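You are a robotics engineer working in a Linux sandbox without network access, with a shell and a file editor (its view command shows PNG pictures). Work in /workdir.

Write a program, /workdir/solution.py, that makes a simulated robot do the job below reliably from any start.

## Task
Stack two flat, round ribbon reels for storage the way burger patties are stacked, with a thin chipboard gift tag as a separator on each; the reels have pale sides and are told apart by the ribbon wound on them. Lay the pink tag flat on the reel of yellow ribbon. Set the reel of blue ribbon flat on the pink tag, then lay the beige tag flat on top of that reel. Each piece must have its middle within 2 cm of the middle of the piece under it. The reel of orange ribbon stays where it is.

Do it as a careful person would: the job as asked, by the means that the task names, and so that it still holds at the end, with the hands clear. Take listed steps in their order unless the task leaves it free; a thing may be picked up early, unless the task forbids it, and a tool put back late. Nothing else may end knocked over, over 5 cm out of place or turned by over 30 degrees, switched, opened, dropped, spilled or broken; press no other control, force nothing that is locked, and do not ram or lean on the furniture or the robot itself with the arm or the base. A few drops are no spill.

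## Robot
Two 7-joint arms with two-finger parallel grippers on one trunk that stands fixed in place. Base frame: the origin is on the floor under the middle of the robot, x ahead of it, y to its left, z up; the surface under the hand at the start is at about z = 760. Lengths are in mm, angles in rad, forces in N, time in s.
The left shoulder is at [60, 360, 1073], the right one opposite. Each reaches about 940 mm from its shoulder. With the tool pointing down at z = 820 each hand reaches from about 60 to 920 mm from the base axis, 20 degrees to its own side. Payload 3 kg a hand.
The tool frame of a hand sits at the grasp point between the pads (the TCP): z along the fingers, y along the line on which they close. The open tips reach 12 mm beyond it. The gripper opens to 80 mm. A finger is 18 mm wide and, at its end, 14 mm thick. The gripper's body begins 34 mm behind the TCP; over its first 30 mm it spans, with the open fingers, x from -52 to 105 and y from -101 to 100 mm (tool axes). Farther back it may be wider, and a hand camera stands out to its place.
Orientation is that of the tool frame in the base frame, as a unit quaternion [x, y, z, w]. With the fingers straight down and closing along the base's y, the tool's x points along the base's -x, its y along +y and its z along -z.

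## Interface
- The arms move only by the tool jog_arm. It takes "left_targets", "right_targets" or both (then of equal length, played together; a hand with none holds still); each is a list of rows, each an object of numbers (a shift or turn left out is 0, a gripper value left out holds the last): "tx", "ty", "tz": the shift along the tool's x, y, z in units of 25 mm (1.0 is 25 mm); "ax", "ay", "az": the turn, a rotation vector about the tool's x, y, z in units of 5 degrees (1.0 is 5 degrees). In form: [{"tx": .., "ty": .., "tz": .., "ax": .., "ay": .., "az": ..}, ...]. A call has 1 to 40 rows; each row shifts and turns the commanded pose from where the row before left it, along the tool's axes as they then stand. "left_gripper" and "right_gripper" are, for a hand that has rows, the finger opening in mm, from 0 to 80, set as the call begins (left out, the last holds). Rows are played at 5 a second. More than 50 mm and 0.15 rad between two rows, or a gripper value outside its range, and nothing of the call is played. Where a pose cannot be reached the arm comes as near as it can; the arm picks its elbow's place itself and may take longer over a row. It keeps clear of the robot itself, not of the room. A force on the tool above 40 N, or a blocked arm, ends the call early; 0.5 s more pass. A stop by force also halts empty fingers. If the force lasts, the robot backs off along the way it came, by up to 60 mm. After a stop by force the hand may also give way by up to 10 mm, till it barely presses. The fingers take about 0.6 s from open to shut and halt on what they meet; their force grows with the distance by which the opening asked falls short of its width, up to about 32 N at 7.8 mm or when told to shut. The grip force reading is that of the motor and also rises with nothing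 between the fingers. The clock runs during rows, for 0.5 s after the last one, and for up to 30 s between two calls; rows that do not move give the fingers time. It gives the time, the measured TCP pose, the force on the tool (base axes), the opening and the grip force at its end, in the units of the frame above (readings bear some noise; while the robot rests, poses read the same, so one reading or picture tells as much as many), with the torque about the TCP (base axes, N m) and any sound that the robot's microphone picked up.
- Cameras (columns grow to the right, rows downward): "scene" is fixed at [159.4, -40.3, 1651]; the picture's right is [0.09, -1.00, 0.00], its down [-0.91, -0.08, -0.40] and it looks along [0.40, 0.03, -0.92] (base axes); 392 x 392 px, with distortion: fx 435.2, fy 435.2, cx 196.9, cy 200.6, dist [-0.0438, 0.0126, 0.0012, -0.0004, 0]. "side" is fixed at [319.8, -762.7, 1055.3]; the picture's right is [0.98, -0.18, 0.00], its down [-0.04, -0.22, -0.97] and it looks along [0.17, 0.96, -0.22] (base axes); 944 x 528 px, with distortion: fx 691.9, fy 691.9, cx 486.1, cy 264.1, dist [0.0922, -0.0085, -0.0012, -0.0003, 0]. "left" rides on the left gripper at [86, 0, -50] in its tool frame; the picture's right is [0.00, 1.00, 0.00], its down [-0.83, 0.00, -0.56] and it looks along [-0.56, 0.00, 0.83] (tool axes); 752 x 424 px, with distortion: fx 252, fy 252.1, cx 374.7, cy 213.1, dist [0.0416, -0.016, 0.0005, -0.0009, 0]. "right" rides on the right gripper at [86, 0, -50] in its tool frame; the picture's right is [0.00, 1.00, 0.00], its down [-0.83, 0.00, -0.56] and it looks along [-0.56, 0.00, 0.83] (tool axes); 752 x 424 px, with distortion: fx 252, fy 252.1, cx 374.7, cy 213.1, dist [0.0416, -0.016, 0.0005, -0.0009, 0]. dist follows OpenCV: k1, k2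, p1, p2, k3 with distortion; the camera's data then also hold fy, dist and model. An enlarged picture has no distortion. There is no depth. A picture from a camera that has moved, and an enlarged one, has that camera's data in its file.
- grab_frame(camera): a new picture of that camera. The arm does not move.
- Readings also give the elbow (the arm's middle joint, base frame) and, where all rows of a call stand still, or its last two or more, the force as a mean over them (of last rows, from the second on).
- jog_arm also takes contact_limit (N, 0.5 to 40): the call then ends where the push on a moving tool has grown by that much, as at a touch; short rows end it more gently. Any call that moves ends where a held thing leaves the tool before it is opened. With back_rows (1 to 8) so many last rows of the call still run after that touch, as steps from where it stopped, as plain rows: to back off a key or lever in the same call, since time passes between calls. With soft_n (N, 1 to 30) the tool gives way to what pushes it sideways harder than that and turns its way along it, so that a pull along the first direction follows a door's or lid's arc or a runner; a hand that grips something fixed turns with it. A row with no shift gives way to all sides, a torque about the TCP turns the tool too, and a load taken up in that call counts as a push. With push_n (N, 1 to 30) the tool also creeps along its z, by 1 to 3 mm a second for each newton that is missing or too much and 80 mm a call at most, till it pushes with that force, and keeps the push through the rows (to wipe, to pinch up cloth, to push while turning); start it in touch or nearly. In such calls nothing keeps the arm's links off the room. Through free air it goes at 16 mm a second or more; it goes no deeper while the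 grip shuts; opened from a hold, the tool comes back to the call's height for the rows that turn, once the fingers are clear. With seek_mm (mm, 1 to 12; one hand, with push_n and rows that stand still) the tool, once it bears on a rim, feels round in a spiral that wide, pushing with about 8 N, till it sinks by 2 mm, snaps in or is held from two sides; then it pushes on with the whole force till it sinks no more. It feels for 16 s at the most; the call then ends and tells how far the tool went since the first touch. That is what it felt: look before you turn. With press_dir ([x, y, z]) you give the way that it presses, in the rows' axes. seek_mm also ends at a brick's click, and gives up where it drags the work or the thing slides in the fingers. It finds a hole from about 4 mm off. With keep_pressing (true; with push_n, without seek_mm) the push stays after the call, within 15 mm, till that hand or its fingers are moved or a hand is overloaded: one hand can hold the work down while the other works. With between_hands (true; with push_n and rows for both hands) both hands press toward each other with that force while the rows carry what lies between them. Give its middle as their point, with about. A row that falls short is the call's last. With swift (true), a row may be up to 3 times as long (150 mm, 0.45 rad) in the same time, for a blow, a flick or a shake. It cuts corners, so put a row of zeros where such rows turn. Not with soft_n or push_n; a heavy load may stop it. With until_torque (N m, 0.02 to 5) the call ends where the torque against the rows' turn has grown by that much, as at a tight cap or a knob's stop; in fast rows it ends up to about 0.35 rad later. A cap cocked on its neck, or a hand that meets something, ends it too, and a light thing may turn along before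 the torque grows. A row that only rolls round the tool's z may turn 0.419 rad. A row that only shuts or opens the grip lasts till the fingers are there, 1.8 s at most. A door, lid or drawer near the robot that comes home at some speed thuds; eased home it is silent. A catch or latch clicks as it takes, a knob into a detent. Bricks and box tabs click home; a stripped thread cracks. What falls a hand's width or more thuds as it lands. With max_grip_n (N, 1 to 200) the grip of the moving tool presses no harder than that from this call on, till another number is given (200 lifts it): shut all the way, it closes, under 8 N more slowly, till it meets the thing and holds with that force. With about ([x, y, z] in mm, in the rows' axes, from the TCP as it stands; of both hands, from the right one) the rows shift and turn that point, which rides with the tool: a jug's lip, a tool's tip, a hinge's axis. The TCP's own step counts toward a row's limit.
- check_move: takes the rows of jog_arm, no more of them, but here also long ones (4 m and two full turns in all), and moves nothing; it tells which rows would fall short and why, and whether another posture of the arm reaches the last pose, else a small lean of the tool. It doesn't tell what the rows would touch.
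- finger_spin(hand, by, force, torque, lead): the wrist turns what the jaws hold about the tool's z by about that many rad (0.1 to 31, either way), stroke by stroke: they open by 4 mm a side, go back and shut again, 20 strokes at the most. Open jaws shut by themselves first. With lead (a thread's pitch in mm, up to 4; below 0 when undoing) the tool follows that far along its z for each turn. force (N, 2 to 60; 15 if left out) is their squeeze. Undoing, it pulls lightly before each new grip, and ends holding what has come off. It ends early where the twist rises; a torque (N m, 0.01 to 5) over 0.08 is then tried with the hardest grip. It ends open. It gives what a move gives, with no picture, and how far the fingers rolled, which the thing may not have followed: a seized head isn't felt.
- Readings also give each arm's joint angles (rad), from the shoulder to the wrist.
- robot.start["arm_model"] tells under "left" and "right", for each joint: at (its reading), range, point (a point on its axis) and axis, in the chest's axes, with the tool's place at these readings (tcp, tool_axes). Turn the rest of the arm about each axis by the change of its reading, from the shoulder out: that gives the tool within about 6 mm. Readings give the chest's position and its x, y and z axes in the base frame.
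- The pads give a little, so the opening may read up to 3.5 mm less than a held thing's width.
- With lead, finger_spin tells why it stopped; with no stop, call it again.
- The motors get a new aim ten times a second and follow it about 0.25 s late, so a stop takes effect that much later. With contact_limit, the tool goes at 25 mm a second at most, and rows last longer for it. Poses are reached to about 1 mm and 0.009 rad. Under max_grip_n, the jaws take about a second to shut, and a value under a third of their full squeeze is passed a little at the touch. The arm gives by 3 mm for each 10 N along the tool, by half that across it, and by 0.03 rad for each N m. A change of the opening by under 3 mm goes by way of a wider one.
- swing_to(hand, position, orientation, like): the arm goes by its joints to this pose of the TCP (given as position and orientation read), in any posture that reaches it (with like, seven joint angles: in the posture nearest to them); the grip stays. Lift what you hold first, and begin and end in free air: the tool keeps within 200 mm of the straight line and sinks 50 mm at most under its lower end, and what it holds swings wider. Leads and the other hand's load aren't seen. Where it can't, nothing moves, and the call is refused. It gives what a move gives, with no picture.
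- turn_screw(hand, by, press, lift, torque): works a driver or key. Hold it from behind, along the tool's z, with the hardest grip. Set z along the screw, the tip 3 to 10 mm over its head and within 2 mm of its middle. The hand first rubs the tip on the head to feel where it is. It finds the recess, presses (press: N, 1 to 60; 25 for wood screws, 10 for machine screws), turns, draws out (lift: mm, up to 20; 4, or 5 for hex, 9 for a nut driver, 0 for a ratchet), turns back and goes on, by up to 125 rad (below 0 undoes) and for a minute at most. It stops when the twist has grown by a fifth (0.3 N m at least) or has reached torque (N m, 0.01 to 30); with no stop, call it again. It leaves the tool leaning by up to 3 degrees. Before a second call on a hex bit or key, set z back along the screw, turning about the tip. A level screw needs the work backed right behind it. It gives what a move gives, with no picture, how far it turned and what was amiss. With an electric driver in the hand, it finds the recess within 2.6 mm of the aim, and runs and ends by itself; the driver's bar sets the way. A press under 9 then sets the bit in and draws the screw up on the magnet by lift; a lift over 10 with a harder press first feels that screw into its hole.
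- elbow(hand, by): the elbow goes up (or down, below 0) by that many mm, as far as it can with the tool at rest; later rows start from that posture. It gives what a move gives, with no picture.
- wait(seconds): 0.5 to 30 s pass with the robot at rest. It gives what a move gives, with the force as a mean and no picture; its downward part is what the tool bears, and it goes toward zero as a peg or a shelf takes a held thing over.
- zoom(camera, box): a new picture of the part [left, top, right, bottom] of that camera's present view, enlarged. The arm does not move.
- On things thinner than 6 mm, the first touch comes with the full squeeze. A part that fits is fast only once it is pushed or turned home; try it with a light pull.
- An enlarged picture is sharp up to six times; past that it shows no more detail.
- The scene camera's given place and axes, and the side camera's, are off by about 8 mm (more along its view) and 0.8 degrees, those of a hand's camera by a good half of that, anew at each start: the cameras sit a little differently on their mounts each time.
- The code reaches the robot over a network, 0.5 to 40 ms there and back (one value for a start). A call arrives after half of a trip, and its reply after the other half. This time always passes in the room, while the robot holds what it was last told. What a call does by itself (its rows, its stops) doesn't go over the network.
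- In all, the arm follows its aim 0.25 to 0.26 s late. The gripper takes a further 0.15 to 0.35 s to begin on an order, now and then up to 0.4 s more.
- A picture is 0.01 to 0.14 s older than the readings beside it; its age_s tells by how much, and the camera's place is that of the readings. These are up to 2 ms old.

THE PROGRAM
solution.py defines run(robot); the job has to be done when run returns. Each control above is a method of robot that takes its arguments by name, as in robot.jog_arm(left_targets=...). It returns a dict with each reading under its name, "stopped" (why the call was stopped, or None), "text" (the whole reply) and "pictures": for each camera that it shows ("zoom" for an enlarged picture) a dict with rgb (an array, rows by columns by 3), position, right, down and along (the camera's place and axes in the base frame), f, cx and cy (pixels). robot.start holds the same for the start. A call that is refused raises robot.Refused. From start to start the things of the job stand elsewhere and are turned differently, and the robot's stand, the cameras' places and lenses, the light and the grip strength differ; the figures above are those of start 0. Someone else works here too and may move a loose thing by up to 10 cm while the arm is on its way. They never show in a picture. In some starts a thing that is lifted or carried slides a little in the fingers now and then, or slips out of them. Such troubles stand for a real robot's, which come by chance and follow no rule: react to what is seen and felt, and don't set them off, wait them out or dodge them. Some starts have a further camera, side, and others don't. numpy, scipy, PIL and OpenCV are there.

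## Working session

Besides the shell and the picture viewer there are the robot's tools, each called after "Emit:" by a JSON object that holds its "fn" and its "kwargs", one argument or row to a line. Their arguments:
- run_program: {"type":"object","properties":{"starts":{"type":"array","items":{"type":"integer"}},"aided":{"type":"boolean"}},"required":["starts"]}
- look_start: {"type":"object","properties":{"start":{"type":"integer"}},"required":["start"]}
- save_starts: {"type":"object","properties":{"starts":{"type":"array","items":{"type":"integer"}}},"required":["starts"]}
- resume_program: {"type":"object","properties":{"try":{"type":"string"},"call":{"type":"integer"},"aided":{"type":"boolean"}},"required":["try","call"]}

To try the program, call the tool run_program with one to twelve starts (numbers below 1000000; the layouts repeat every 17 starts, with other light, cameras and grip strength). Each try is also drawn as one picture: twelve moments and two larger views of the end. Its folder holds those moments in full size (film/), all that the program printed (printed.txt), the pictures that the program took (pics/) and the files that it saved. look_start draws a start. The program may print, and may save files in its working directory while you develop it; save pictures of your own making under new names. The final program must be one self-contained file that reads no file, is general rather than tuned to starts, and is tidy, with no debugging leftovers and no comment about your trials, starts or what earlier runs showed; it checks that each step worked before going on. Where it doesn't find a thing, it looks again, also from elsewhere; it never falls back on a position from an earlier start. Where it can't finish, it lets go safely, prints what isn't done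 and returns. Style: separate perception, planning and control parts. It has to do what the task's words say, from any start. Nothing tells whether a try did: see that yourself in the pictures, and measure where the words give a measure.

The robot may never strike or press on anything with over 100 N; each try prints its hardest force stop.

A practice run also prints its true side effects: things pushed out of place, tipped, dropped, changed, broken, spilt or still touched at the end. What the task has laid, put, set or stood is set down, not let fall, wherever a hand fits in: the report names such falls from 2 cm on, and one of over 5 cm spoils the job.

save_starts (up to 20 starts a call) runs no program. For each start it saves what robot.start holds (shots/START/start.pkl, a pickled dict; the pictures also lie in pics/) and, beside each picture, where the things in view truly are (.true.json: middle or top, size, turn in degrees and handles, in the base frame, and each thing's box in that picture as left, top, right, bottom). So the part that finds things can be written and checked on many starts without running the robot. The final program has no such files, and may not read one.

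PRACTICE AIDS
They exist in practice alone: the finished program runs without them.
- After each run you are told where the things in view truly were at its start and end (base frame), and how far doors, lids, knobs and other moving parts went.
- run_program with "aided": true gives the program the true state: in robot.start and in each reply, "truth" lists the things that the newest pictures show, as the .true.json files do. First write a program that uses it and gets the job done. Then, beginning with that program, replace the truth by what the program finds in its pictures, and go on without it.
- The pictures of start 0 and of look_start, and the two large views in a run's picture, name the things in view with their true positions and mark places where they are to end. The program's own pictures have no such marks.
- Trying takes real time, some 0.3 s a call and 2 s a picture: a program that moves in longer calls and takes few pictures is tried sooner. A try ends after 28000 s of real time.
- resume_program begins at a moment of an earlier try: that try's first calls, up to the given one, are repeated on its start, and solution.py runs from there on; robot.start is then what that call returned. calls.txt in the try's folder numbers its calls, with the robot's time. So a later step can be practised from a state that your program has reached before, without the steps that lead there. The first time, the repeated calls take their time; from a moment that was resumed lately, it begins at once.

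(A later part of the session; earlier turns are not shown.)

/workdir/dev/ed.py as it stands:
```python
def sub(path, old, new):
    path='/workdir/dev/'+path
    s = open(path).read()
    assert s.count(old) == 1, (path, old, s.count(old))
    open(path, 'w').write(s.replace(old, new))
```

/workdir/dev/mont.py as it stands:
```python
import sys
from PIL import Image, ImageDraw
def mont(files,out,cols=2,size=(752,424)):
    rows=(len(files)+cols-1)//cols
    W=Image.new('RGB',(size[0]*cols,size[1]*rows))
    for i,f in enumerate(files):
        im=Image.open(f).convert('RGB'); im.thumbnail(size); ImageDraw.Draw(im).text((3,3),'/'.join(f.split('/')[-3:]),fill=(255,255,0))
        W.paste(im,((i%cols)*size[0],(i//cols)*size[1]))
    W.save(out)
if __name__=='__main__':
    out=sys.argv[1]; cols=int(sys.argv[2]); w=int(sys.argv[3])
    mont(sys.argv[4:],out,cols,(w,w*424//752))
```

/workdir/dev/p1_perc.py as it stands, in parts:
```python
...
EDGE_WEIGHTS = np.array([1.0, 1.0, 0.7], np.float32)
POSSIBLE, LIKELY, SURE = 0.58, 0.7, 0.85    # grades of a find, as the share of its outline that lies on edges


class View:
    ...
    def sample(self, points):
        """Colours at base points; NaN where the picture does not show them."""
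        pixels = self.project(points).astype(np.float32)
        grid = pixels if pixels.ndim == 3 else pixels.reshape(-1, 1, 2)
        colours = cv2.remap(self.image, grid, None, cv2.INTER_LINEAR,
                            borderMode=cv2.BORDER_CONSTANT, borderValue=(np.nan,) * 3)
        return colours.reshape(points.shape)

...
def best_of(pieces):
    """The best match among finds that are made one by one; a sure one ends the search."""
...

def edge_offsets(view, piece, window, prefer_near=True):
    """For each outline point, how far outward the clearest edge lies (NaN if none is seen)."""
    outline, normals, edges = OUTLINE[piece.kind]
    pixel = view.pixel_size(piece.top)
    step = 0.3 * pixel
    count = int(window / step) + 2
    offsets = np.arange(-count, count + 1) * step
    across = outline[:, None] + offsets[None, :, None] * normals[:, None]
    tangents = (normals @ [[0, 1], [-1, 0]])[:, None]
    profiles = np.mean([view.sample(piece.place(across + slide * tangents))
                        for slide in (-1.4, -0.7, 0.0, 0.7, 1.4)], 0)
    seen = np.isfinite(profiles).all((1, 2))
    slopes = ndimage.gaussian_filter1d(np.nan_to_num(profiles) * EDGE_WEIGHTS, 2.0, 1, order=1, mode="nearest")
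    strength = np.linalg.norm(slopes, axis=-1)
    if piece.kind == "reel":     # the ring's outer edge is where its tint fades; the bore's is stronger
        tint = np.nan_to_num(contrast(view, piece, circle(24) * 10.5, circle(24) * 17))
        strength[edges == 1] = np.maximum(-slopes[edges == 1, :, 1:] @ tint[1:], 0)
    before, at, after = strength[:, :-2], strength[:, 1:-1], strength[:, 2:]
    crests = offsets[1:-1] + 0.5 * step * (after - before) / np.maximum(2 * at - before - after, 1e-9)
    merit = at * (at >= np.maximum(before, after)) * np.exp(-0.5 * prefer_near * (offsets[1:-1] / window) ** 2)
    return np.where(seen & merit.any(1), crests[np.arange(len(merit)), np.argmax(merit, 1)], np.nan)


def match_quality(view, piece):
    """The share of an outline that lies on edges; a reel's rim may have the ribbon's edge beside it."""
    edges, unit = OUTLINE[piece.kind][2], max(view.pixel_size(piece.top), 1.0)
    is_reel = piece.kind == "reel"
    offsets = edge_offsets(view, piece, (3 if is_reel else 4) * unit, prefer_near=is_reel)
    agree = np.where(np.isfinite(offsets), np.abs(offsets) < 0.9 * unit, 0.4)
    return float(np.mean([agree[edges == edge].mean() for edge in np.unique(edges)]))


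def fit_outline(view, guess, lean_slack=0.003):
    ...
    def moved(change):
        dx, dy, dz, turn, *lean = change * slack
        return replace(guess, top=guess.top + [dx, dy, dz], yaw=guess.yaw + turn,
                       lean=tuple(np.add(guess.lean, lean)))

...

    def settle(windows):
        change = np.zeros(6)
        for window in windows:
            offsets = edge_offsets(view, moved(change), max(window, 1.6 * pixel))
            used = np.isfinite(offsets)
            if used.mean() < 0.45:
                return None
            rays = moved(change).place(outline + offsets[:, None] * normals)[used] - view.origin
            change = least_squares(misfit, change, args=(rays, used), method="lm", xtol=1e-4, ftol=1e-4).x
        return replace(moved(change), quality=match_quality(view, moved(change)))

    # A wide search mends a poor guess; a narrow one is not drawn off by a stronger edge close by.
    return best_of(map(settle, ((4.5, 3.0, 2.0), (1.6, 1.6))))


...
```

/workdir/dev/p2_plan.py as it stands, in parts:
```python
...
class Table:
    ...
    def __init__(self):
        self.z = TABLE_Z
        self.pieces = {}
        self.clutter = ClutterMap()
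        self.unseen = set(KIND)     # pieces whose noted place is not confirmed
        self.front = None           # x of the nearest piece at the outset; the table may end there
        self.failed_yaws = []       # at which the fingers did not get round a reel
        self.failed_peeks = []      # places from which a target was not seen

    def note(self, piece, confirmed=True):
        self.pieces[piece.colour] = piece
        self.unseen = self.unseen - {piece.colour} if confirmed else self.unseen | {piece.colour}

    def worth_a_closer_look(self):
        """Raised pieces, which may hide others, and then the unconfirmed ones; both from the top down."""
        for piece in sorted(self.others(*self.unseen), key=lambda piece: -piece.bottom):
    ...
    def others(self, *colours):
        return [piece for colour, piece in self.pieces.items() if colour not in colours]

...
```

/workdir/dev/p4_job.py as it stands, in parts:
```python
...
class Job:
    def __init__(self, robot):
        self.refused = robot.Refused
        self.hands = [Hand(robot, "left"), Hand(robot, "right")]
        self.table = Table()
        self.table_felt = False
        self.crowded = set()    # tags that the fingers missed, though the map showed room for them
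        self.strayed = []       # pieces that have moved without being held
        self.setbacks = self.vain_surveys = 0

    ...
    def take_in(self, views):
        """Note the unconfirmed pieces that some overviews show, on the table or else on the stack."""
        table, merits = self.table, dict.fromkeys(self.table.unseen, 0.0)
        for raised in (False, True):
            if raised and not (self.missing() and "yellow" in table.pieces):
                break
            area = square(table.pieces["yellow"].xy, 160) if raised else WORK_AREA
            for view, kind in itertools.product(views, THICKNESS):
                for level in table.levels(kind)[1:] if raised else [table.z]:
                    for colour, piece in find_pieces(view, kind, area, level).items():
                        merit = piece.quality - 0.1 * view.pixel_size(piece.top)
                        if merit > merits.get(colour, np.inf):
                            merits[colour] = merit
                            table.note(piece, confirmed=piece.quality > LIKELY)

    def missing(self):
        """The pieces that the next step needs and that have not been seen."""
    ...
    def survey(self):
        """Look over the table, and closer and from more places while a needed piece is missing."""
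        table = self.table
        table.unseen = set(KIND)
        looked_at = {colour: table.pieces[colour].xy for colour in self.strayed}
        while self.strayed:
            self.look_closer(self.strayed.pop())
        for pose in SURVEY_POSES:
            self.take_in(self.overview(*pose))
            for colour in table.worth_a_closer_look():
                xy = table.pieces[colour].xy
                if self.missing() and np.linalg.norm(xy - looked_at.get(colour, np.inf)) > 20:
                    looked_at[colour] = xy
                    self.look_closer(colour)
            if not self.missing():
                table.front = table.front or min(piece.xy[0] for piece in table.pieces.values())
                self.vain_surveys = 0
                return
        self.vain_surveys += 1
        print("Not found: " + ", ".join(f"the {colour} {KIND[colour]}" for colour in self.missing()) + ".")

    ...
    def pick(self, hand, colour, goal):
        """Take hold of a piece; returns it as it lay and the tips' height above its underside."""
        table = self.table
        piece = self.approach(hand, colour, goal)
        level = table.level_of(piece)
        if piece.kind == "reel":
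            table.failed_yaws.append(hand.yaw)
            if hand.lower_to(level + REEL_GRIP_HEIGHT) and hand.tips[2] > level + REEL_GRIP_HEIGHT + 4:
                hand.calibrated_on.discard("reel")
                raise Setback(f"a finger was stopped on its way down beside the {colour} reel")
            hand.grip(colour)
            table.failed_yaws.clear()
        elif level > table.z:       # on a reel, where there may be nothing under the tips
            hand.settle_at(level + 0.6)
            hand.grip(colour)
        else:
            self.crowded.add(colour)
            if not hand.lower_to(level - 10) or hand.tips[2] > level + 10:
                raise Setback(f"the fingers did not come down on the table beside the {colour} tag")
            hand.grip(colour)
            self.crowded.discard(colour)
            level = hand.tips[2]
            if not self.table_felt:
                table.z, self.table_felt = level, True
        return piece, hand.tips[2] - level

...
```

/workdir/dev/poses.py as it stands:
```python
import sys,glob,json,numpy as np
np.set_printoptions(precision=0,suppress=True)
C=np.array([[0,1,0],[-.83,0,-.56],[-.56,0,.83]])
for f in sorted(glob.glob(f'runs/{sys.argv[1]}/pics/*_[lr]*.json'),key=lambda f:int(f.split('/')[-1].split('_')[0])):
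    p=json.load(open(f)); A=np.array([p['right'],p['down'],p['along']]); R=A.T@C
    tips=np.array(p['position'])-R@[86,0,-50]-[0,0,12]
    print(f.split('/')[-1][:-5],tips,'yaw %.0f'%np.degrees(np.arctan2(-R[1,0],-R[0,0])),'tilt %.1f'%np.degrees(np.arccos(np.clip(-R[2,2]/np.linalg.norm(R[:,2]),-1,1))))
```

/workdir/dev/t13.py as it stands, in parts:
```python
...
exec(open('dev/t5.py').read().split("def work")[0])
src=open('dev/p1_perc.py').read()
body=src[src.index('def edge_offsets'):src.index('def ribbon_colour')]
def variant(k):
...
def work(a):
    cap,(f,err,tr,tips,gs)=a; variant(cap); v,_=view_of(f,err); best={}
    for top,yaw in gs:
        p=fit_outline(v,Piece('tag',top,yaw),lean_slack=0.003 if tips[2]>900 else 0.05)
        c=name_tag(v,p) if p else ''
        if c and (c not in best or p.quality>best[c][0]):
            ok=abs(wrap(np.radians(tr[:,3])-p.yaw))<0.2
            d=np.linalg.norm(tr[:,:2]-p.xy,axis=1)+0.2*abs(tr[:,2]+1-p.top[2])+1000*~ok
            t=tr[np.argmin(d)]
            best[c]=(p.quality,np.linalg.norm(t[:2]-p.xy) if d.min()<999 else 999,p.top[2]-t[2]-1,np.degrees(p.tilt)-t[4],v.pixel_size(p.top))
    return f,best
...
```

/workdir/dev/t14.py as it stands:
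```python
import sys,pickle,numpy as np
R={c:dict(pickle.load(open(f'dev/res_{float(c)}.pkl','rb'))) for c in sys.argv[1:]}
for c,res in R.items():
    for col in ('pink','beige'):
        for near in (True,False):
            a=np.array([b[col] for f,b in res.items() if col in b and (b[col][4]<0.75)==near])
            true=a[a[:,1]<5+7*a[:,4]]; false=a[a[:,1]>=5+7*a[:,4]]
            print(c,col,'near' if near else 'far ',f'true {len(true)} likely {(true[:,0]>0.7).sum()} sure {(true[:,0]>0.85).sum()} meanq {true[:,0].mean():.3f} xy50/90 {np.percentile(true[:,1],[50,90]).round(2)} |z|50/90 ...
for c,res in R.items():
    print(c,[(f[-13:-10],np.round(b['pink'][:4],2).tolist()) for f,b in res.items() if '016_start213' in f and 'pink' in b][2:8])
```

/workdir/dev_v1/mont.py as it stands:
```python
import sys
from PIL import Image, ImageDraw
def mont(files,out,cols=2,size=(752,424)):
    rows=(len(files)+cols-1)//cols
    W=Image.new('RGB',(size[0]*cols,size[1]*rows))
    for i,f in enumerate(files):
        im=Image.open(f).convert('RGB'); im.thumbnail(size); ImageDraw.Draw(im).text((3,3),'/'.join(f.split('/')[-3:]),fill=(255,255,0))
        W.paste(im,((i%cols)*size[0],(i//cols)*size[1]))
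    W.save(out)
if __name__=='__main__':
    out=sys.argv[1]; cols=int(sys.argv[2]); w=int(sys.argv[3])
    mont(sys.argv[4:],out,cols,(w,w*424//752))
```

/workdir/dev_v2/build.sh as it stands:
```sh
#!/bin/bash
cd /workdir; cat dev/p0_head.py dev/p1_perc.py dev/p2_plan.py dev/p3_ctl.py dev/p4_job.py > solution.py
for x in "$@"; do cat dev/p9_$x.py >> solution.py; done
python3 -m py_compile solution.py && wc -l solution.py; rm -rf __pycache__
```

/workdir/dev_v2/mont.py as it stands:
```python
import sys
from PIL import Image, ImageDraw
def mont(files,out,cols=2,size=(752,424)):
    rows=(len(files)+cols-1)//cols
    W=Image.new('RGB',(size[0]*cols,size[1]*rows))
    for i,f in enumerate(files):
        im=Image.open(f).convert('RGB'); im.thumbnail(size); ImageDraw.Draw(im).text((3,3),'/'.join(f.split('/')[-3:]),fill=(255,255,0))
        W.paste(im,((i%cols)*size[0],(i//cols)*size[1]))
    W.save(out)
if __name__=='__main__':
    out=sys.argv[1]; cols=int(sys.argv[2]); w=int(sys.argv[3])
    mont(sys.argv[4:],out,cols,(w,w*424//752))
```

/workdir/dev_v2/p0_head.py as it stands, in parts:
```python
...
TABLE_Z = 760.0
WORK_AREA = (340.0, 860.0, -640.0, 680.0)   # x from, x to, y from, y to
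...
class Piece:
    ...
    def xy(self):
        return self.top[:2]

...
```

```bash
cd /workdir && rm -rf dev_v3 && mkdir dev_v3 && cp dev/p[0-4]_*.py dev_v3/ && python3 - <<'E'
import sys; sys.path.insert(0,'/workdir/dev')
from ed import sub
P='p1_perc.py'
sub(P,'''POSSIBLE, LIKELY, SURE = 0.58, 0.7, 0.85    # grades of a find, as the share of its outline that lies on edges
''','''CLEAR_EDGE = 0.012                          # the colour slope across an edge that is plain to see
POSSIBLE, LIKELY, SURE = 0.58, 0.7, 0.85    # grades of a find, as the share of its outline that lies on edges
''')
sub(P,'''        grid = pixels if pixels.ndim == 3 else pixels.reshape(-1, 1, 2)
        colours = cv2.remap(self.image, grid, None, cv2.INTER_LINEAR,
''','''        lookup = pixels if pixels.ndim == 3 else pixels.reshape(-1, 1, 2)
        colours = cv2.remap(self.image, lookup, None, cv2.INTER_LINEAR,
''')
sub(P,'''def edge_offsets(view, piece, window, prefer_near=True):
    """For each outline point, how far outward the clearest edge lies (NaN if none is seen)."""
''','''def edge_offsets(view, piece, window, ceiling, nearness=1.0):
    """For each outline point, how far outward the clearest edge lies (NaN if none is seen).

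    All edges stronger than `ceiling` count alike; `nearness` is how much a near edge is preferred.
    """
''')
sub(P,'''    merit = at * (at >= np.maximum(before, after)) * np.exp(-0.5 * prefer_near * (offsets[1:-1] / window) ** 2)
''','''    merit = np.minimum(at, ceiling) * (at >= np.maximum(before, after))
    merit = merit * np.exp(-0.5 * nearness * (offsets[1:-1] / window) ** 2)
''')
sub(P,'''def match_quality(view, piece):''','''def match_quality(view, piece, ceiling):''')
sub(P,'''    is_reel = piece.kind == "reel"
    offsets = edge_offsets(view, piece, (3 if is_reel else 4) * unit, prefer_near=is_reel)
''','''    window, nearness = (3, 1.0) if piece.kind == "reel" else (4, 0.01)
    offsets = edge_offsets(view, piece, window * unit, ceiling, nearness)
''')
sub(P,'''    def settle(windows):''','''    def settle(windows, ceiling=np.inf):''')
sub(P,'''max(window, 1.6 * pixel))''','''max(window, 1.6 * pixel), ceiling)''')
sub(P,'''match_quality(view, moved(change)))''','''match_quality(view, moved(change), ceiling))''')
sub(P,'''    return best_of(map(settle, ((4.5, 3.0, 2.0), (1.6, 1.6))))
''','''    wide, narrow = (4.5, 3.0, 2.0), (1.6, 1.6)
    piece = best_of(map(settle, (wide, narrow)))
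    if piece and piece.kind == "tag" and LIKELY < piece.quality <= SURE:    # a side may have caught the table's edge
        inner = settle(wide, CLEAR_EDGE)
        return inner if inner and inner.quality > 0.95 else piece
    return piece
''')
sub('p2_plan.py','''        self.front = None           # x of the nearest piece at the outset; the table may end there
''','''        self.front = WORK_AREA[1]   # x of the nearest piece at the outset; the table may end there
''')
sub('p4_job.py','''                            table.note(piece, confirmed=piece.quality > LIKELY)

''','''                            table.note(piece, confirmed=piece.quality > LIKELY)

''')
sub('p4_job.py','''                table.front = table.front or min(piece.xy[0] for piece in table.pieces.values())
''','')
sub('p2_plan.py','''        self.z = TABLE_Z
''','''        self.z = TABLE_Z
        self.untouched = True       # until the first tag is taken, by which the table's height is felt
''')
sub('p2_plan.py','''if confirmed else self.unseen | {piece.colour}
''','''if confirmed else self.unseen | {piece.colour}
        if self.untouched:
            self.front = min((seen.xy[0] for seen in self.others(*self.unseen)), default=self.front)
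''')
sub('p4_job.py','''        self.table_felt = False
''','')
sub('p4_job.py','''            if not self.table_felt:
                table.z, self.table_felt = level, True
''','''            if table.untouched:
                table.z, table.untouched = level, False
''')
E
grep -n "front\|untouched" dev/p[0-4]*.py
```

```text
dev/p2_plan.py:60:        self.untouched = True       # until the first tag is taken, by which the table's height is felt
dev/p2_plan.py:64:        self.front = WORK_AREA[1]   # x of the nearest piece at the outset; the table may end there
dev/p2_plan.py:71:        if self.untouched:
dev/p2_plan.py:72:            self.front = min((seen.xy[0] for seen in self.others(*self.unseen)), default=self.front)
dev/p2_plan.py:131:        places = places[places[:, 0] > self.front - 5]
dev/p2_plan.py:176:                    + 0.03 * max(self.front - run_out[:, 0].mean(), 0)
dev/p2_plan.py:195:                    + 300 * self.clutter.covers(shape).mean() + 12 * max(self.front - xy[0], 0)
dev/p4_job.py:259:            if table.untouched:
dev/p4_job.py:260:                table.z, table.untouched = level, False
dev/p4_job.py:368:            near = np.array([table.front + 40, 0.0])
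```

```bash
cd /workdir && python3 - <<'E'
import sys; sys.path.insert(0,'/workdir/dev')
from ed import sub
sub('p2_plan.py','''min((seen.xy[0] for seen in self.others(*self.unseen)), default=self.front)''','''min(known.xy[0] for known in self.pieces.values())''')
s=open('dev/t13.py').read()
s=s.replace("variant(cap); ","")
s=s.replace("body=src[src.index('def edge_offsets'):src.index('def ribbon_colour')]","")
open('dev/t13.py','w').write(s)
E
dev/build.sh; awk 'length>120{print FILENAME": "FNR": "length}' solution.py; OMP_NUM_THREADS=1 timeout 570 python3 dev/t13.py 3; python3 dev/t14.py 0 3
```

```text
1288 solution.py
0 pink near true 303 likely 303 sure 294 meanq 0.984 xy50/90 [0.91 1.38] |z|50/90 [0.34 1.27] tilt>2: 9 | false 0 likely 0
0 pink far  true 158 likely 150 sure 128 meanq 0.913 xy50/90 [2.35 5.28] |z|50/90 [1.52 5.34] tilt>2: 5 | false 5 likely 3
0 beige near true 198 likely 196 sure 173 meanq 0.946 xy50/90 [0.97 1.55] |z|50/90 [0.31 1.1 ] tilt>2: 7 | false 0 likely 0
0 beige far  true 173 likely 171 sure 147 meanq 0.934 xy50/90 [1.79 4.55] |z|50/90 [1.24 5.2 ] tilt>2: 4 | false 2 likely 0
3 pink near true 303 likely 303 sure 302 meanq 0.988 xy50/90 [0.9  1.35] |z|50/90 [0.34 1.16] tilt>2: 1 | false 0 likely 0
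3 pink far  true 158 likely 150 sure 138 meanq 0.926 xy50/90 [2.42 5.28] |z|50/90 [1.55 5.34] tilt>2: 5 | false 5 likely 3
3 beige near true 198 likely 196 sure 174 meanq 0.947 xy50/90 [0.97 1.53] |z|50/90 [0.31 1.09] tilt>2: 6 | false 0 likely 0
3 beige far  true 173 likely 171 sure 151 meanq 0.938 xy50/90 [1.79 4.55] |z|50/90 [1.24 5.2 ] tilt>2: 4 | false 2 likely 0
0 [('008', [0.88, 0.86, 0.85, 0.64]), ('011', [0.83, 0.53, 2.23, 3.59]), ('014', [0.83, 0.96, 3.17, 4.17]), ('017', [1.0, 0.9, 0.46, 0.13]), ('019', [0.83, 0.65, 2.17, 3.54]), ('022', [0.83, 0.98, 2.51, 4.39])]
3 [('008', [0.88, 0.86, 0.85, 0.64]), ('011', [0.99, 0.55, 0.81, 0.4]), ('014', [1.0, 0.77, 0.39, 0.25]), ('017', [1.0, 0.9, 0.46, 0.13]), ('019', [0.99, 0.66, 0.81, 0.35]), ('022', [1.0, 0.93, -0.06, 0.24])]
```

Emit:
{"fn": "run_program", "kwargs": {
  "starts": [312,313,314,315,316,317,318,319,320,321,322,323]
}}

```text
start 312: the program ran to its end; ended at 200 s after 97 calls; force stops 0; side effects: none; picture: runs/020_start312/film.png
truly, at the start (base frame, mm): chipboard gift tag middle [704.0, -41.0, 761.0], turned -90.0 degrees; ribbon reel middle [609.0, -49.0, 769.0], turned -71.0 degrees; ribbon reel middle [598.0, -226.0, 769.0], turned -68.0 degrees; chipboard gift tag middle [705.0, 314.0, 761.0], turned -90.0 degrees; ribbon reel middle [665.0, -420.0, 769.0], turned -90.0 degrees; brush cap middle [800.0, -407.0, 768.0], turned 10.0 degrees; water brush middle [862.0, -178.0, 769.0], turned -89.0 degrees
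truly, at the end (base frame, mm): chipboard gift tag middle [607.0, -48.0, 780.0], turned -100.0 degrees; ribbon reel middle [609.0, -49.0, 769.0], turned -71.0 degrees; ribbon reel middle [608.0, -47.0, 791.0], turned -108.0 degrees; chipboard gift tag middle [610.0, -46.0, 803.0], turned -10.0 degrees; ribbon reel middle [665.0, -420.0, 769.0], turned -90.0 degrees
Done: yellow reel, pink tag, blue reel and beige tag are stacked.

start 313: the program ran to its end; ended at 179 s after 81 calls; force stops 0; side effects: none; picture: runs/020_start313/film.png
truly, at the start (base frame, mm): chipboard gift tag middle [612.0, 82.0, 761.0], turned -90.0 degrees; ribbon reel middle [641.0, -43.0, 769.0], turned 110.0 degrees; ribbon reel middle [530.0, -310.0, 769.0], turned 36.0 degrees; chipboard gift tag middle [672.0, 191.0, 761.0], turned -90.0 degrees; ribbon reel middle [665.0, -370.0, 769.0], turned -90.0 degrees; brush cap middle [800.0, -357.0, 768.0], turned 10.0 degrees; pencil tin lid middle [875.0, 415.0, 763.0], turned -86.0 degrees; water brush middle [862.0, -128.0, 769.0], turned -89.0 degrees; lemon pencil middle [888.0, 164.0, 769.0], turned -119.0 degrees; yellow pencil middle [895.0, 159.0, 769.0], turned -119.0 degrees; orange pencil middle [902.0, 155.0, 769.0], turned -119.0 degrees; scarlet pencil middle [909.0, 151.0, 769.0], turned -119.0 degrees
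truly, at the end (base frame, mm): chipboard gift tag middle [640.0, -43.0, 780.0], turned 170.0 degrees; ribbon reel middle [641.0, -43.0, 769.0], turned 110.0 degrees; ribbon reel middle [640.0, -44.0, 791.0], turned -14.0 degrees; chipboard gift tag middle [640.0, -44.0, 803.0], turned 0.0 degrees; ribbon reel middle [665.0, -370.0, 769.0], turned -90.0 degrees; sponge middle [810.0, -620.0, 776.0]
Done: yellow reel, pink tag, blue reel and beige tag are stacked.

start 314: the program ran to its end; ended at 944 s after 344 calls; force stops 0; side effects: none; picture: runs/020_start314/film.png
truly, at the start (base frame, mm): chipboard gift tag middle [527.0, 316.0, 761.0], turned -90.0 degrees; ribbon reel middle [537.0, -34.0, 769.0], turned 117.0 degrees; ribbon reel middle [591.0, -202.0, 769.0], turned 5.0 degrees; chipboard gift tag middle [459.0, 393.0, 761.0], turned -90.0 degrees; water brush middle [812.0, -128.0, 769.0], turned -89.0 degrees; lemon pencil middle [838.0, 164.0, 769.0], turned -119.0 degrees; yellow pencil middle [845.0, 159.0, 769.0], turned -119.0 degrees; orange pencil middle [852.0, 155.0, 769.0], turned -119.0 degrees; scarlet pencil middle [859.0, 151.0, 769.0], turned -119.0 degrees; cherry pencil middle [867.0, 147.0, 769.0], turned -119.0 degrees; magenta pencil middle [874.0, 143.0, 769.0], turned -119.0 degrees; pencil tin lid middle [825.0, 415.0, 763.0], turned -86.0 degrees; crimson pencil middle [881.0, 140.0, 769.0], turned -119.0 degrees; violet pencil middle [888.0, 134.0, 769.0], turned -119.0 degrees; indigo pencil middle [895.0, 131.0, 769.0], turned -119.0 degrees; craft mat middle [938.0, -63.0, 761.0], turned -90.0 degrees
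truly, at the end (base frame, mm): chipboard gift tag middle [544.0, -42.0, 780.0], turned 164.0 degrees; ribbon reel middle [546.0, -43.0, 769.0], turned 139.0 degrees; ribbon reel middle [545.0, -42.0, 791.0], turned -137.0 degrees; chipboard gift tag middle [544.0, -43.0, 803.0], turned -145.0 degrees; ribbon reel middle [615.0, -370.0, 769.0], turned -90.0 degrees; sponge middle [760.0, -620.0, 776.0]; mixing saucer middle [775.0, -490.0, 768.0], turned -90.0 degrees; brush cap middle [750.0, -357.0, 768.0], turned 10.0 degrees
Setback: the blue reel slipped out of the fingers.
Setback: a finger was stopped on its way down beside the blue reel.
Setback: the blue reel slipped out of the fingers.
Setback: the blue reel was leaning and has been pushed aside.
Setback: the blue reel was leaning and has been pushed aside.
Setback: the blue reel was leaning and has been pushed aside.
Setback: the blue reel was leaning and has been pushed aside.
Setback: the pink tag was leaning and has been pushed aside.
Setback: the pink tag was leaning and has been pushed aside.
Setback: the beige tag slipped out of the fingers.
Setback: the beige tag slipped out of the fingers.
Setback: the beige tag slipped out of the fingers.
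Done: yellow reel, pink tag, blue reel and beige tag are stacked.

start 315: the program ran to its end; ended at 184 s after 86 calls; force stops 0; side effects: none; picture: runs/020_start315/film.png
truly, at the start (base frame, mm): chipboard gift tag middle [514.0, 101.0, 761.0], turned -90.0 degrees; ribbon reel middle [603.0, -86.0, 769.0], turned -29.0 degrees; ribbon reel middle [526.0, -330.0, 769.0], turned -130.0 degrees; chipboard gift tag middle [622.0, 408.0, 761.0], turned -90.0 degrees; ribbon reel middle [665.0, -370.0, 769.0], turned -90.0 degrees; brush cap middle [800.0, -357.0, 768.0], turned 10.0 degrees; pencil tin lid middle [875.0, 415.0, 763.0], turned -86.0 degrees; water brush middle [862.0, -128.0, 769.0], turned -89.0 degrees; lemon pencil middle [888.0, 164.0, 769.0], turned -119.0 degrees; yellow pencil middle [895.0, 159.0, 769.0], turned -119.0 degrees; orange pencil middle [902.0, 155.0, 769.0], turned -119.0 degrees; mixing saucer middle [825.0, -490.0, 768.0], turned -90.0 degrees; scarlet pencil middle [909.0, 151.0, 769.0], turned -119.0 degrees; cherry pencil middle [917.0, 147.0, 769.0], turned -119.0 degrees; magenta pencil middle [924.0, 143.0, 769.0], turned -119.0 degrees; scrap paper middle [941.0, -292.0, 763.0]
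truly, at the end (base frame, mm): chipboard gift tag middle [603.0, -86.0, 780.0], turned -110.0 degrees; ribbon reel middle [603.0, -86.0, 769.0], turned -29.0 degrees; ribbon reel middle [607.0, -87.0, 791.0], turned -174.0 degrees; chipboard gift tag middle [606.0, -87.0, 803.0], turned 0.0 degrees; ribbon reel middle [665.0, -370.0, 769.0], turned -90.0 degrees
Done: yellow reel, pink tag, blue reel and beige tag are stacked.

start 316: the program ran to its end; ended at 186 s after 85 calls; force stops 0; side effects: none; picture: runs/020_start316/film.png
truly, at the start (base frame, mm): chipboard gift tag middle [511.0, -9.0, 761.0], turned -90.0 degrees; ribbon reel middle [549.0, -178.0, 769.0], turned -90.0 degrees; ribbon reel middle [657.0, -210.0, 769.0], turned 131.0 degrees; chipboard gift tag middle [632.0, 197.0, 761.0], turned -90.0 degrees; ribbon reel middle [665.0, -370.0, 769.0], turned -90.0 degrees; brush cap middle [800.0, -357.0, 768.0], turned 10.0 degrees; water brush middle [862.0, -128.0, 769.0], turned -89.0 degrees; mixing saucer middle [825.0, -490.0, 768.0], turned -90.0 degrees; lemon pencil middle [888.0, 164.0, 769.0], turned -119.0 degrees; yellow pencil middle [895.0, 159.0, 769.0], turned -119.0 degrees; orange pencil middle [902.0, 155.0, 769.0], turned -119.0 degrees; scarlet pencil middle [909.0, 151.0, 769.0], turned -119.0 degrees; scrap paper middle [941.0, -292.0, 763.0]
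truly, at the end (base frame, mm): chipboard gift tag middle [550.0, -177.0, 780.0], turned -140.0 degrees; ribbon reel middle [549.0, -178.0, 769.0], turned -90.0 degrees; ribbon reel middle [550.0, -178.0, 791.0], turned 161.0 degrees; chipboard gift tag middle [549.0, -177.0, 803.0], turned 0.0 degrees; ribbon reel middle [665.0, -370.0, 769.0], turned -90.0 degrees
Done: yellow reel, pink tag, blue reel and beige tag are stacked.

start 317: the program ran to its end; ended at 203 s after 90 calls; force stops 0; side effects: none; picture: runs/020_start317/film.png
truly, at the start (base frame, mm): chipboard gift tag middle [513.0, 245.0, 761.0], turned -90.0 degrees; ribbon reel middle [559.0, -43.0, 769.0], turned -152.0 degrees; ribbon reel middle [608.0, -232.0, 769.0], turned 143.0 degrees; chipboard gift tag middle [517.0, 337.0, 761.0], turned -90.0 degrees; water brush middle [812.0, -178.0, 769.0], turned -89.0 degrees; brush cap middle [750.0, -407.0, 768.0], turned 10.0 degrees; ribbon reel middle [615.0, -420.0, 769.0], turned -90.0 degrees; craft mat middle [938.0, -113.0, 761.0], turned -90.0 degrees; scrap paper middle [891.0, -342.0, 763.0]; birthday card middle [950.0, -165.0, 763.0]; lemon pencil middle [838.0, 114.0, 769.0], turned -119.0 degrees; yellow pencil middle [845.0, 109.0, 769.0], turned -119.0 degrees; orange pencil middle [852.0, 105.0, 769.0], turned -119.0 degrees; scarlet pencil middle [859.0, 101.0, 769.0], turned -119.0 degrees; cherry pencil middle [867.0, 97.0, 769.0], turned -119.0 degrees; magenta pencil middle [874.0, 93.0, 769.0], turned -119.0 degrees
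truly, at the end (base frame, mm): chipboard gift tag middle [558.0, -44.0, 780.0], turned 180.0 degrees; ribbon reel middle [559.0, -43.0, 769.0], turned -152.0 degrees; ribbon reel middle [558.0, -44.0, 791.0], turned 122.0 degrees; chipboard gift tag middle [558.0, -44.0, 803.0], turned -178.0 degrees; ribbon reel middle [615.0, -420.0, 769.0], turned -90.0 degrees; brush cap middle [750.0, -407.0, 768.0], turned 10.0 degrees; mixing saucer middle [775.0, -540.0, 768.0], turned -90.0 degrees; sponge middle [760.0, -670.0, 776.0]
Done: yellow reel, pink tag, blue reel and beige tag are stacked.

start 318: the program ran to its end; ended at 189 s after 94 calls; force stops 0; side effects: none; picture: runs/020_start318/film.png
truly, at the start (base frame, mm): chipboard gift tag middle [698.0, -96.0, 761.0], turned -90.0 degrees; ribbon reel middle [511.0, -7.0, 769.0], turned -3.0 degrees; ribbon reel middle [706.0, -232.0, 769.0], turned -159.0 degrees; chipboard gift tag middle [585.0, 177.0, 761.0], turned -90.0 degrees; ribbon reel middle [665.0, -370.0, 769.0], turned -90.0 degrees; brush cap middle [800.0, -357.0, 768.0], turned 10.0 degrees; water brush middle [862.0, -128.0, 769.0], turned -89.0 degrees; mixing saucer middle [825.0, -490.0, 768.0], turned -90.0 degrees; scrap paper middle [941.0, -292.0, 763.0]; lemon pencil middle [888.0, 164.0, 769.0], turned -119.0 degrees
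truly, at the end (base frame, mm): chipboard gift tag middle [508.0, -6.0, 780.0], turned -111.0 degrees; ribbon reel middle [511.0, -7.0, 769.0], turned -3.0 degrees; ribbon reel middle [511.0, -5.0, 791.0], turned -159.0 degrees; chipboard gift tag middle [511.0, -6.0, 803.0], turned -10.0 degrees; ribbon reel middle [665.0, -370.0, 769.0], turned -90.0 degrees; sponge middle [810.0, -620.0, 776.0]
Done: yellow reel, pink tag, blue reel and beige tag are stacked.

start 319: the program ran to its end; ended at 261 s after 118 calls; force stops 0; side effects: none; picture: runs/020_start319/film.png
truly, at the start (base frame, mm): chipboard gift tag middle [658.0, -2.0, 761.0], turned -90.0 degrees; ribbon reel middle [630.0, -190.0, 769.0], turned -76.0 degrees; ribbon reel middle [572.0, -322.0, 769.0], turned -77.0 degrees; chipboard gift tag middle [616.0, 166.0, 761.0], turned -90.0 degrees; ribbon reel middle [665.0, -420.0, 769.0], turned -90.0 degrees; brush cap middle [800.0, -407.0, 768.0], turned 10.0 degrees; water brush middle [862.0, -178.0, 769.0], turned -89.0 degrees; lemon pencil middle [888.0, 114.0, 769.0], turned -119.0 degrees; yellow pencil middle [895.0, 109.0, 769.0], turned -119.0 degrees; pencil tin lid middle [875.0, 365.0, 763.0], turned -86.0 degrees; orange pencil middle [902.0, 105.0, 769.0], turned -119.0 degrees; scarlet pencil middle [909.0, 101.0, 769.0], turned -119.0 degrees; cherry pencil middle [917.0, 97.0, 769.0], turned -119.0 degrees; magenta pencil middle [924.0, 93.0, 769.0], turned -119.0 degrees; crimson pencil middle [931.0, 90.0, 769.0], turned -119.0 degrees; violet pencil middle [938.0, 84.0, 769.0], turned -119.0 degrees
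truly, at the end (base frame, mm): chipboard gift tag middle [629.0, -190.0, 780.0], turned -50.0 degrees; ribbon reel middle [630.0, -190.0, 769.0], turned -76.0 degrees; ribbon reel middle [631.0, -190.0, 791.0], turned -126.0 degrees; chipboard gift tag middle [628.0, -190.0, 803.0], turned -138.0 degrees; ribbon reel middle [665.0, -420.0, 769.0], turned -90.0 degrees
Setback: the beige tag is out of the right hand's reach.
Done: yellow reel, pink tag, blue reel and beige tag are stacked.

start 320: the program ran to its end; ended at 282 s after 124 calls; force stops 0; side effects: none; picture: runs/020_start320/film.png
truly, at the start (base frame, mm): chipboard gift tag middle [575.0, 133.0, 761.0], turned -90.0 degrees; ribbon reel middle [465.0, -156.0, 769.0], turned -162.0 degrees; ribbon reel middle [491.0, -271.0, 769.0], turned 87.0 degrees; chipboard gift tag middle [548.0, 439.0, 761.0], turned -90.0 degrees; water brush middle [812.0, -127.0, 769.0], turned -89.0 degrees; ribbon reel middle [615.0, -370.0, 769.0], turned -90.0 degrees; brush cap middle [750.0, -357.0, 768.0], turned 10.0 degrees; scrap paper middle [891.0, -292.0, 763.0]; craft mat middle [939.0, -62.0, 761.0], turned -90.0 degrees; birthday card middle [950.0, -115.0, 763.0]; lemon pencil middle [838.0, 164.0, 769.0], turned -119.0 degrees; yellow pencil middle [845.0, 160.0, 769.0], turned -119.0 degrees; pencil tin lid middle [825.0, 415.0, 763.0], turned -86.0 degrees; orange pencil middle [852.0, 155.0, 769.0], turned -119.0 degrees; scarlet pencil middle [859.0, 151.0, 769.0], turned -119.0 degrees; cherry pencil middle [867.0, 147.0, 769.0], turned -119.0 degrees
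truly, at the end (base frame, mm): chipboard gift tag middle [466.0, -157.0, 780.0], turned -10.0 degrees; ribbon reel middle [465.0, -156.0, 769.0], turned -162.0 degrees; ribbon reel middle [467.0, -157.0, 791.0], turned 67.0 degrees; chipboard gift tag middle [468.0, -157.0, 803.0], turned -18.0 degrees; ribbon reel middle [615.0, -370.0, 769.0], turned -90.0 degrees; sponge middle [760.0, -620.0, 776.0]; mixing saucer middle [775.0, -490.0, 768.0], turned -90.0 degrees; brush cap middle [750.0, -357.0, 768.0], turned 10.0 degrees
Setback: the beige tag slipped out of the fingers.
Done: yellow reel, pink tag, blue reel and beige tag are stacked.

start 321: the program ran to its end; ended at 184 s after 88 calls; force stops 0; side effects: none; picture: runs/020_start321/film.png
truly, at the start (base frame, mm): chipboard gift tag middle [548.0, 126.0, 761.0], turned -90.0 degrees; ribbon reel middle [485.0, -179.0, 769.0], turned 14.0 degrees; ribbon reel middle [590.0, -307.0, 769.0], turned -135.0 degrees; chipboard gift tag middle [459.0, 308.0, 761.0], turned -90.0 degrees; ribbon reel middle [615.0, -420.0, 769.0], turned -90.0 degrees; brush cap middle [750.0, -407.0, 768.0], turned 10.0 degrees; water brush middle [812.0, -178.0, 769.0], turned -89.0 degrees; scrap paper middle [891.0, -342.0, 763.0]; mixing saucer middle [775.0, -540.0, 768.0], turned -90.0 degrees; birthday card middle [950.0, -165.0, 763.0]; craft mat middle [938.0, -113.0, 761.0], turned -90.0 degrees; water jar middle [1027.0, -254.0, 788.0], turned -90.0 degrees; sponge middle [760.0, -670.0, 776.0]
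truly, at the end (base frame, mm): chipboard gift tag middle [485.0, -181.0, 780.0], turned -22.0 degrees; ribbon reel middle [485.0, -179.0, 769.0], turned 14.0 degrees; ribbon reel middle [484.0, -181.0, 791.0], turned -135.0 degrees; chipboard gift tag middle [483.0, -180.0, 803.0], turned 170.0 degrees; ribbon reel middle [615.0, -420.0, 769.0], turned -90.0 degrees; brush cap middle [750.0, -407.0, 768.0], turned 10.0 degrees; mixing saucer middle [775.0, -540.0, 768.0], turned -90.0 degrees; sponge middle [760.0, -670.0, 776.0]
Done: yellow reel, pink tag, blue reel and beige tag are stacked.

start 322: the program ran to its end; ended at 323 s after 143 calls; force stops 0; side effects: none; picture: runs/020_start322/film.png
truly, at the start (base frame, mm): chipboard gift tag middle [610.0, 3.0, 761.0], turned -90.0 degrees; ribbon reel middle [506.0, -87.0, 769.0], turned 20.0 degrees; ribbon reel middle [543.0, -240.0, 769.0], turned -57.0 degrees; chipboard gift tag middle [677.0, 199.0, 761.0], turned -90.0 degrees; lemon pencil middle [838.0, 164.0, 769.0], turned -119.0 degrees; ribbon reel middle [615.0, -370.0, 769.0], turned -90.0 degrees; yellow pencil middle [845.0, 160.0, 769.0], turned -119.0 degrees; orange pencil middle [852.0, 155.0, 769.0], turned -119.0 degrees; scarlet pencil middle [859.0, 151.0, 769.0], turned -119.0 degrees; cherry pencil middle [867.0, 147.0, 769.0], turned -119.0 degrees; magenta pencil middle [874.0, 143.0, 769.0], turned -119.0 degrees; crimson pencil middle [881.0, 140.0, 769.0], turned -119.0 degrees; violet pencil middle [888.0, 135.0, 769.0], turned -119.0 degrees; pencil tin lid middle [825.0, 415.0, 763.0], turned -86.0 degrees; indigo pencil middle [895.0, 131.0, 769.0], turned -119.0 degrees; cobalt pencil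 middle [904.0, 129.0, 769.0], turned -119.0 degrees
truly, at the end (base frame, mm): chipboard gift tag middle [506.0, -88.0, 780.0], turned -84.0 degrees; ribbon reel middle [506.0, -87.0, 769.0], turned 20.0 degrees; ribbon reel middle [505.0, -89.0, 791.0], turned -77.0 degrees; chipboard gift tag middle [504.0, -90.0, 803.0], turned -21.0 degrees; ribbon reel middle [615.0, -370.0, 769.0], turned -90.0 degrees; sponge middle [760.0, -620.0, 776.0]; mixing saucer middle [775.0, -490.0, 768.0], turned -90.0 degrees; brush cap middle [750.0, -357.0, 768.0], turned 10.0 degrees
Setback: the pink tag slipped out of the fingers.
Setback: the pink tag slipped out of the fingers.
Done: yellow reel, pink tag, blue reel and beige tag are stacked.

start 323: the program ran to its end; ended at 284 s after 136 calls; force stops 0; side effects: none; picture: runs/020_start323/film.png
truly, at the start (base frame, mm): chipboard gift tag middle [642.0, 239.0, 761.0], turned -90.0 degrees; ribbon reel middle [542.0, -15.0, 769.0], turned 50.0 degrees; ribbon reel middle [497.0, -217.0, 769.0], turned 46.0 degrees; chipboard gift tag middle [521.0, 111.0, 761.0], turned -90.0 degrees; water brush middle [812.0, -178.0, 769.0], turned -89.0 degrees; ribbon reel middle [615.0, -420.0, 769.0], turned -90.0 degrees; pencil tin lid middle [825.0, 365.0, 763.0], turned -86.0 degrees; lemon pencil middle [838.0, 114.0, 769.0], turned -119.0 degrees; brush cap middle [750.0, -407.0, 768.0], turned 10.0 degrees; yellow pencil middle [845.0, 109.0, 769.0], turned -119.0 degrees; orange pencil middle [852.0, 105.0, 769.0], turned -119.0 degrees; scarlet pencil middle [859.0, 101.0, 769.0], turned -119.0 degrees; cherry pencil middle [867.0, 97.0, 769.0], turned -119.0 degrees; magenta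 pencil middle [874.0, 93.0, 769.0], turned -119.0 degrees
truly, at the end (base frame, mm): chipboard gift tag middle [544.0, -15.0, 780.0], turned -45.0 degrees; ribbon reel middle [542.0, -15.0, 769.0], turned 50.0 degrees; ribbon reel middle [543.0, -15.0, 791.0], turned -81.0 degrees; chipboard gift tag middle [541.0, -15.0, 803.0], turned 170.0 degrees; ribbon reel middle [615.0, -420.0, 769.0], turned -90.0 degrees; brush cap middle [750.0, -407.0, 768.0], turned 10.0 degrees; mixing saucer middle [775.0, -540.0, 768.0], turned -90.0 degrees; sponge middle [760.0, -670.0, 776.0]
Setback: the pink tag slipped out of the fingers.
Setback: the blue reel slipped out of the fingers.
Done: yellow reel, pink tag, blue reel and beige tag are stacked.
```

View /workdir/runs/020_start314/film.png

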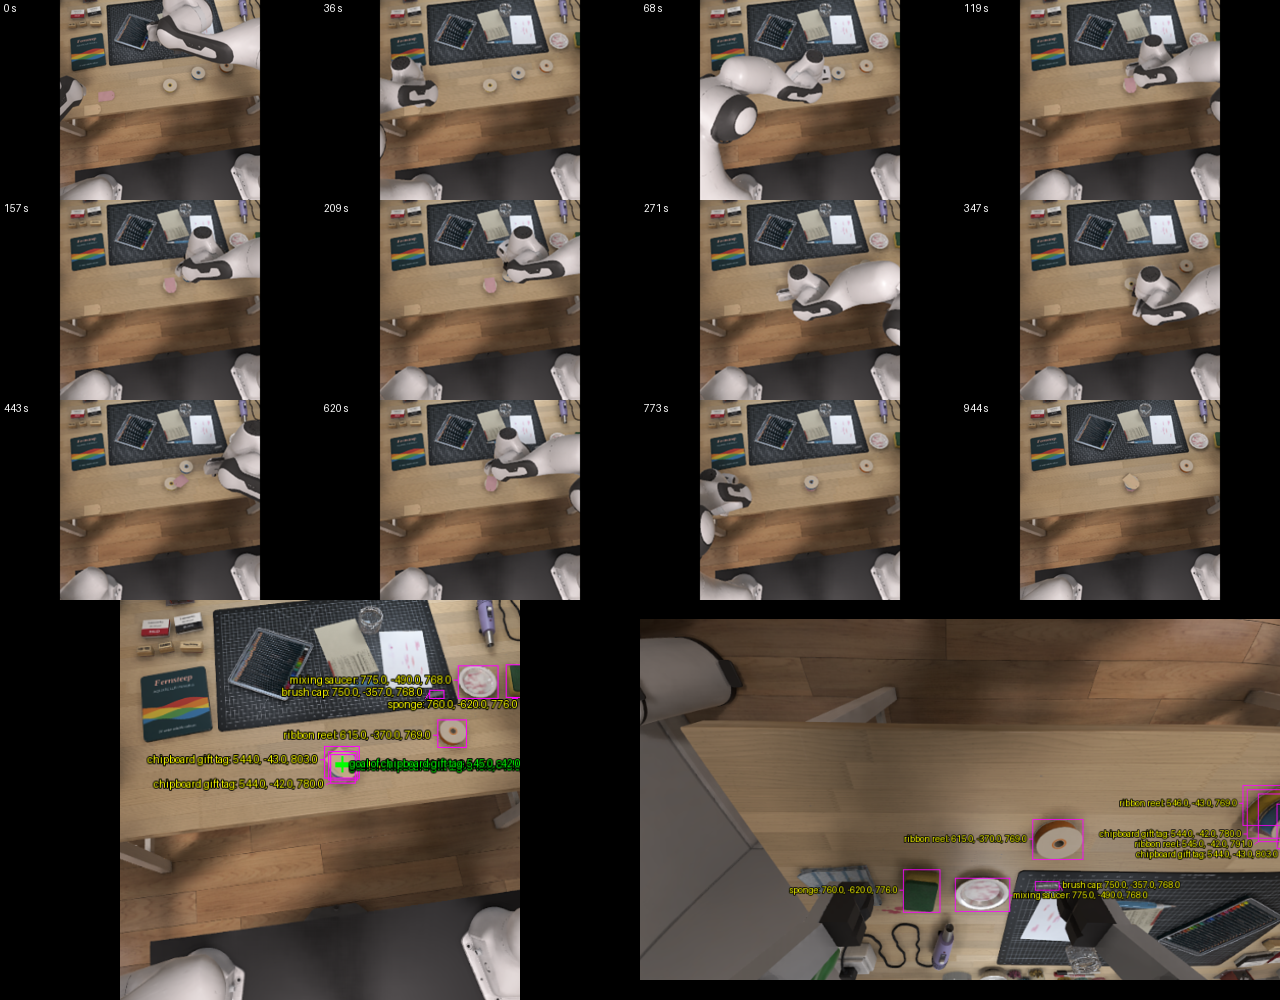

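```bash
cd /workdir && cp solution.py dev/solution_v4.py && python3 dev/poses.py 020_start314 | awk '{printf "%s | ", $0; if (NR%3==0) print ""}' | sed 's/ tilt [0-9.]*//g'
```

```text
000_left [460. 433. 950.] yaw -0 | 000_right [ 624.  -46. 1033.] yaw 0 | 002_right [ 470. -251.  990.] yaw -0 | 
004_left [471. 250. 990.] yaw -0 | 010_left [519. 315. 825.] yaw -90 | 012_left [530. 321. 829.] yaw -27 | 
015_left [521. 321. 830.] yaw 36 | 018_left [526. 313. 824.] yaw -90 | 020_left [527. 312. 785.] yaw -90 | 
028_left [498.  49. 784.] yaw 180 | 031_left [498.  48. 820.] yaw 180 | 042_left [535. -37. 844.] yaw 180 | 
044_left [616. -35. 844.] yaw 180 | 048_right [ 588. -202.  847.] yaw 26 | 051_right [ 589. -203.  849.] yaw 89 | 
053_right [ 590. -206.  848.] yaw 152 | 056_right [ 591. -203.  843.] yaw 26 | 059_right [ 591. -204.  786.] yaw 26 | 
070_right [ 580. -116.  852.] yaw 70 | 073_right [ 586. -152.  843.] yaw 70 | 075_right [ 471. -251.  990.] yaw 0 | 
078_left [470. 250. 989.] yaw -0 | 082_right [534. -41. 847.] yaw 79 | 084_right [ 520. -117.  847.] yaw 79 | 
087_right [ 585. -149.  840.] yaw 28 | 089_right [ 585. -151.  788.] yaw 28 | 094_right [ 470. -249.  991.] yaw 0 | 
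096_left [469. 250. 989.] yaw 0 | 101_left [533. -43. 847.] yaw -85 | 103_left [532.  43. 849.] yaw -85 | 
107_right [ 587. -155.  845.] yaw -2 | 109_right [ 582. -148.  842.] yaw 61 | 112_right [ 585. -150.  843.] yaw 124 | 
114_right [ 585. -149.  843.] yaw -1 | 116_right [ 584. -150.  785.] yaw -1 | 123_right [ 571. -121.  802.] yaw -2 | 
129_right [539. -35. 854.] yaw 79 | 142_right [ 475. -118.  852.] yaw 75 | 154_right [ 561. -151.  853.] yaw 68 | 
166_right [ 561. -150.  853.] yaw 68 | 168_right [ 584. -154.  846.] yaw 68 | 180_right [ 658. -130.  851.] yaw 66 | 
182_right [ 639. -145.  843.] yaw 66 | 184_right [ 471. -250.  988.] yaw 0 | 186_left [471. 248. 991.] yaw -0 | 
190_right [538. -36. 846.] yaw 79 | 201_right [633. -95. 835.] yaw 70 | 211_right [ 501. -136.  834.] yaw 72 | 
214_right [ 492. -119.  825.] yaw 72 | 217_right [ 469. -251.  991.] yaw -0 | 219_left [471. 247. 990.] yaw 0 | 
222_right [ 492. -118.  824.] yaw 93 | 224_right [ 491. -118.  826.] yaw 30 | 227_right [ 490. -118.  824.] yaw -33 | 
229_right [ 492. -119.  824.] yaw 93 | 231_right [ 490. -117.  786.] yaw 93 | 237_right [ 488. -118.  787.] yaw 164 | 
246_right [545. -45. 844.] yaw 163 | 248_right [623. -65. 842.] yaw 163 | 250_right [ 638. -149.  847.] yaw 27 | 
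252_right [ 642. -144.  785.] yaw 27 | 259_right [ 617. -103.  805.] yaw 26 | 261_right [ 616. -104.  840.] yaw 27 | 
269_right [545. -46. 863.] yaw 27 | 271_right [475. -78. 866.] yaw 27 | 276_left [457. 391. 824.] yaw -90 | 
286_left [476. 390. 825.] yaw -90 | 288_left [497. 471. 824.] yaw -90 | 290_left [497. 471. 785.] yaw -88 | 
300_left [502. 235. 834.] yaw -60 | 302_left [513. 216. 875.] yaw -60 | 304_left [504. 235. 833.] yaw 54 | 
307_left [501. 379. 821.] yaw 54 | 310_left [468. 250. 991.] yaw 0 | 312_right [ 472. -252.  989.] yaw 0 | 
315_right [547. -45. 865.] yaw 78 | 317_right [ 527. -122.  865.] yaw 78 | 320_left [498. 379. 825.] yaw -108 | 
323_left [503. 377. 783.] yaw -107 | 332_left [505.  37. 833.] yaw -81 | 334_left [509.  69. 823.] yaw -81 | 
337_left [471. 249. 993.] yaw 0 | 339_right [ 470. -249.  989.] yaw 0 | 344_right [548. -45. 867.] yaw 78 | 
346_right [ 528. -124.  867.] yaw 78 | 348_right [509.  69. 824.] yaw 9 | 350_right [506.  72. 788.] yaw 8 | 
360_left [516.  52. 832.] yaw -79 | 363_left [471. 247. 990.] yaw -0 | 365_right [ 471. -251.  991.] yaw -0 | 
368_right [546. -44. 865.] yaw 78 | 370_right [ 532. -123.  864.] yaw 78 | 372_right [514.  57. 830.] yaw 26 | 
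374_right [518.  54. 786.] yaw 26 | 381_right [527.  46. 810.] yaw 36 | 388_right [546. -44. 865.] yaw 36 | 
390_right [479. -91. 867.] yaw 36 | 
```

```bash
cd /workdir && python3 dev/mont.py /tmp/m.png 3 620 $(for n in 123 129 142 154 166 168 180 190 201; do echo runs/020_start314/pics/${n}_right.png; done)
```

```text
(no output)
```

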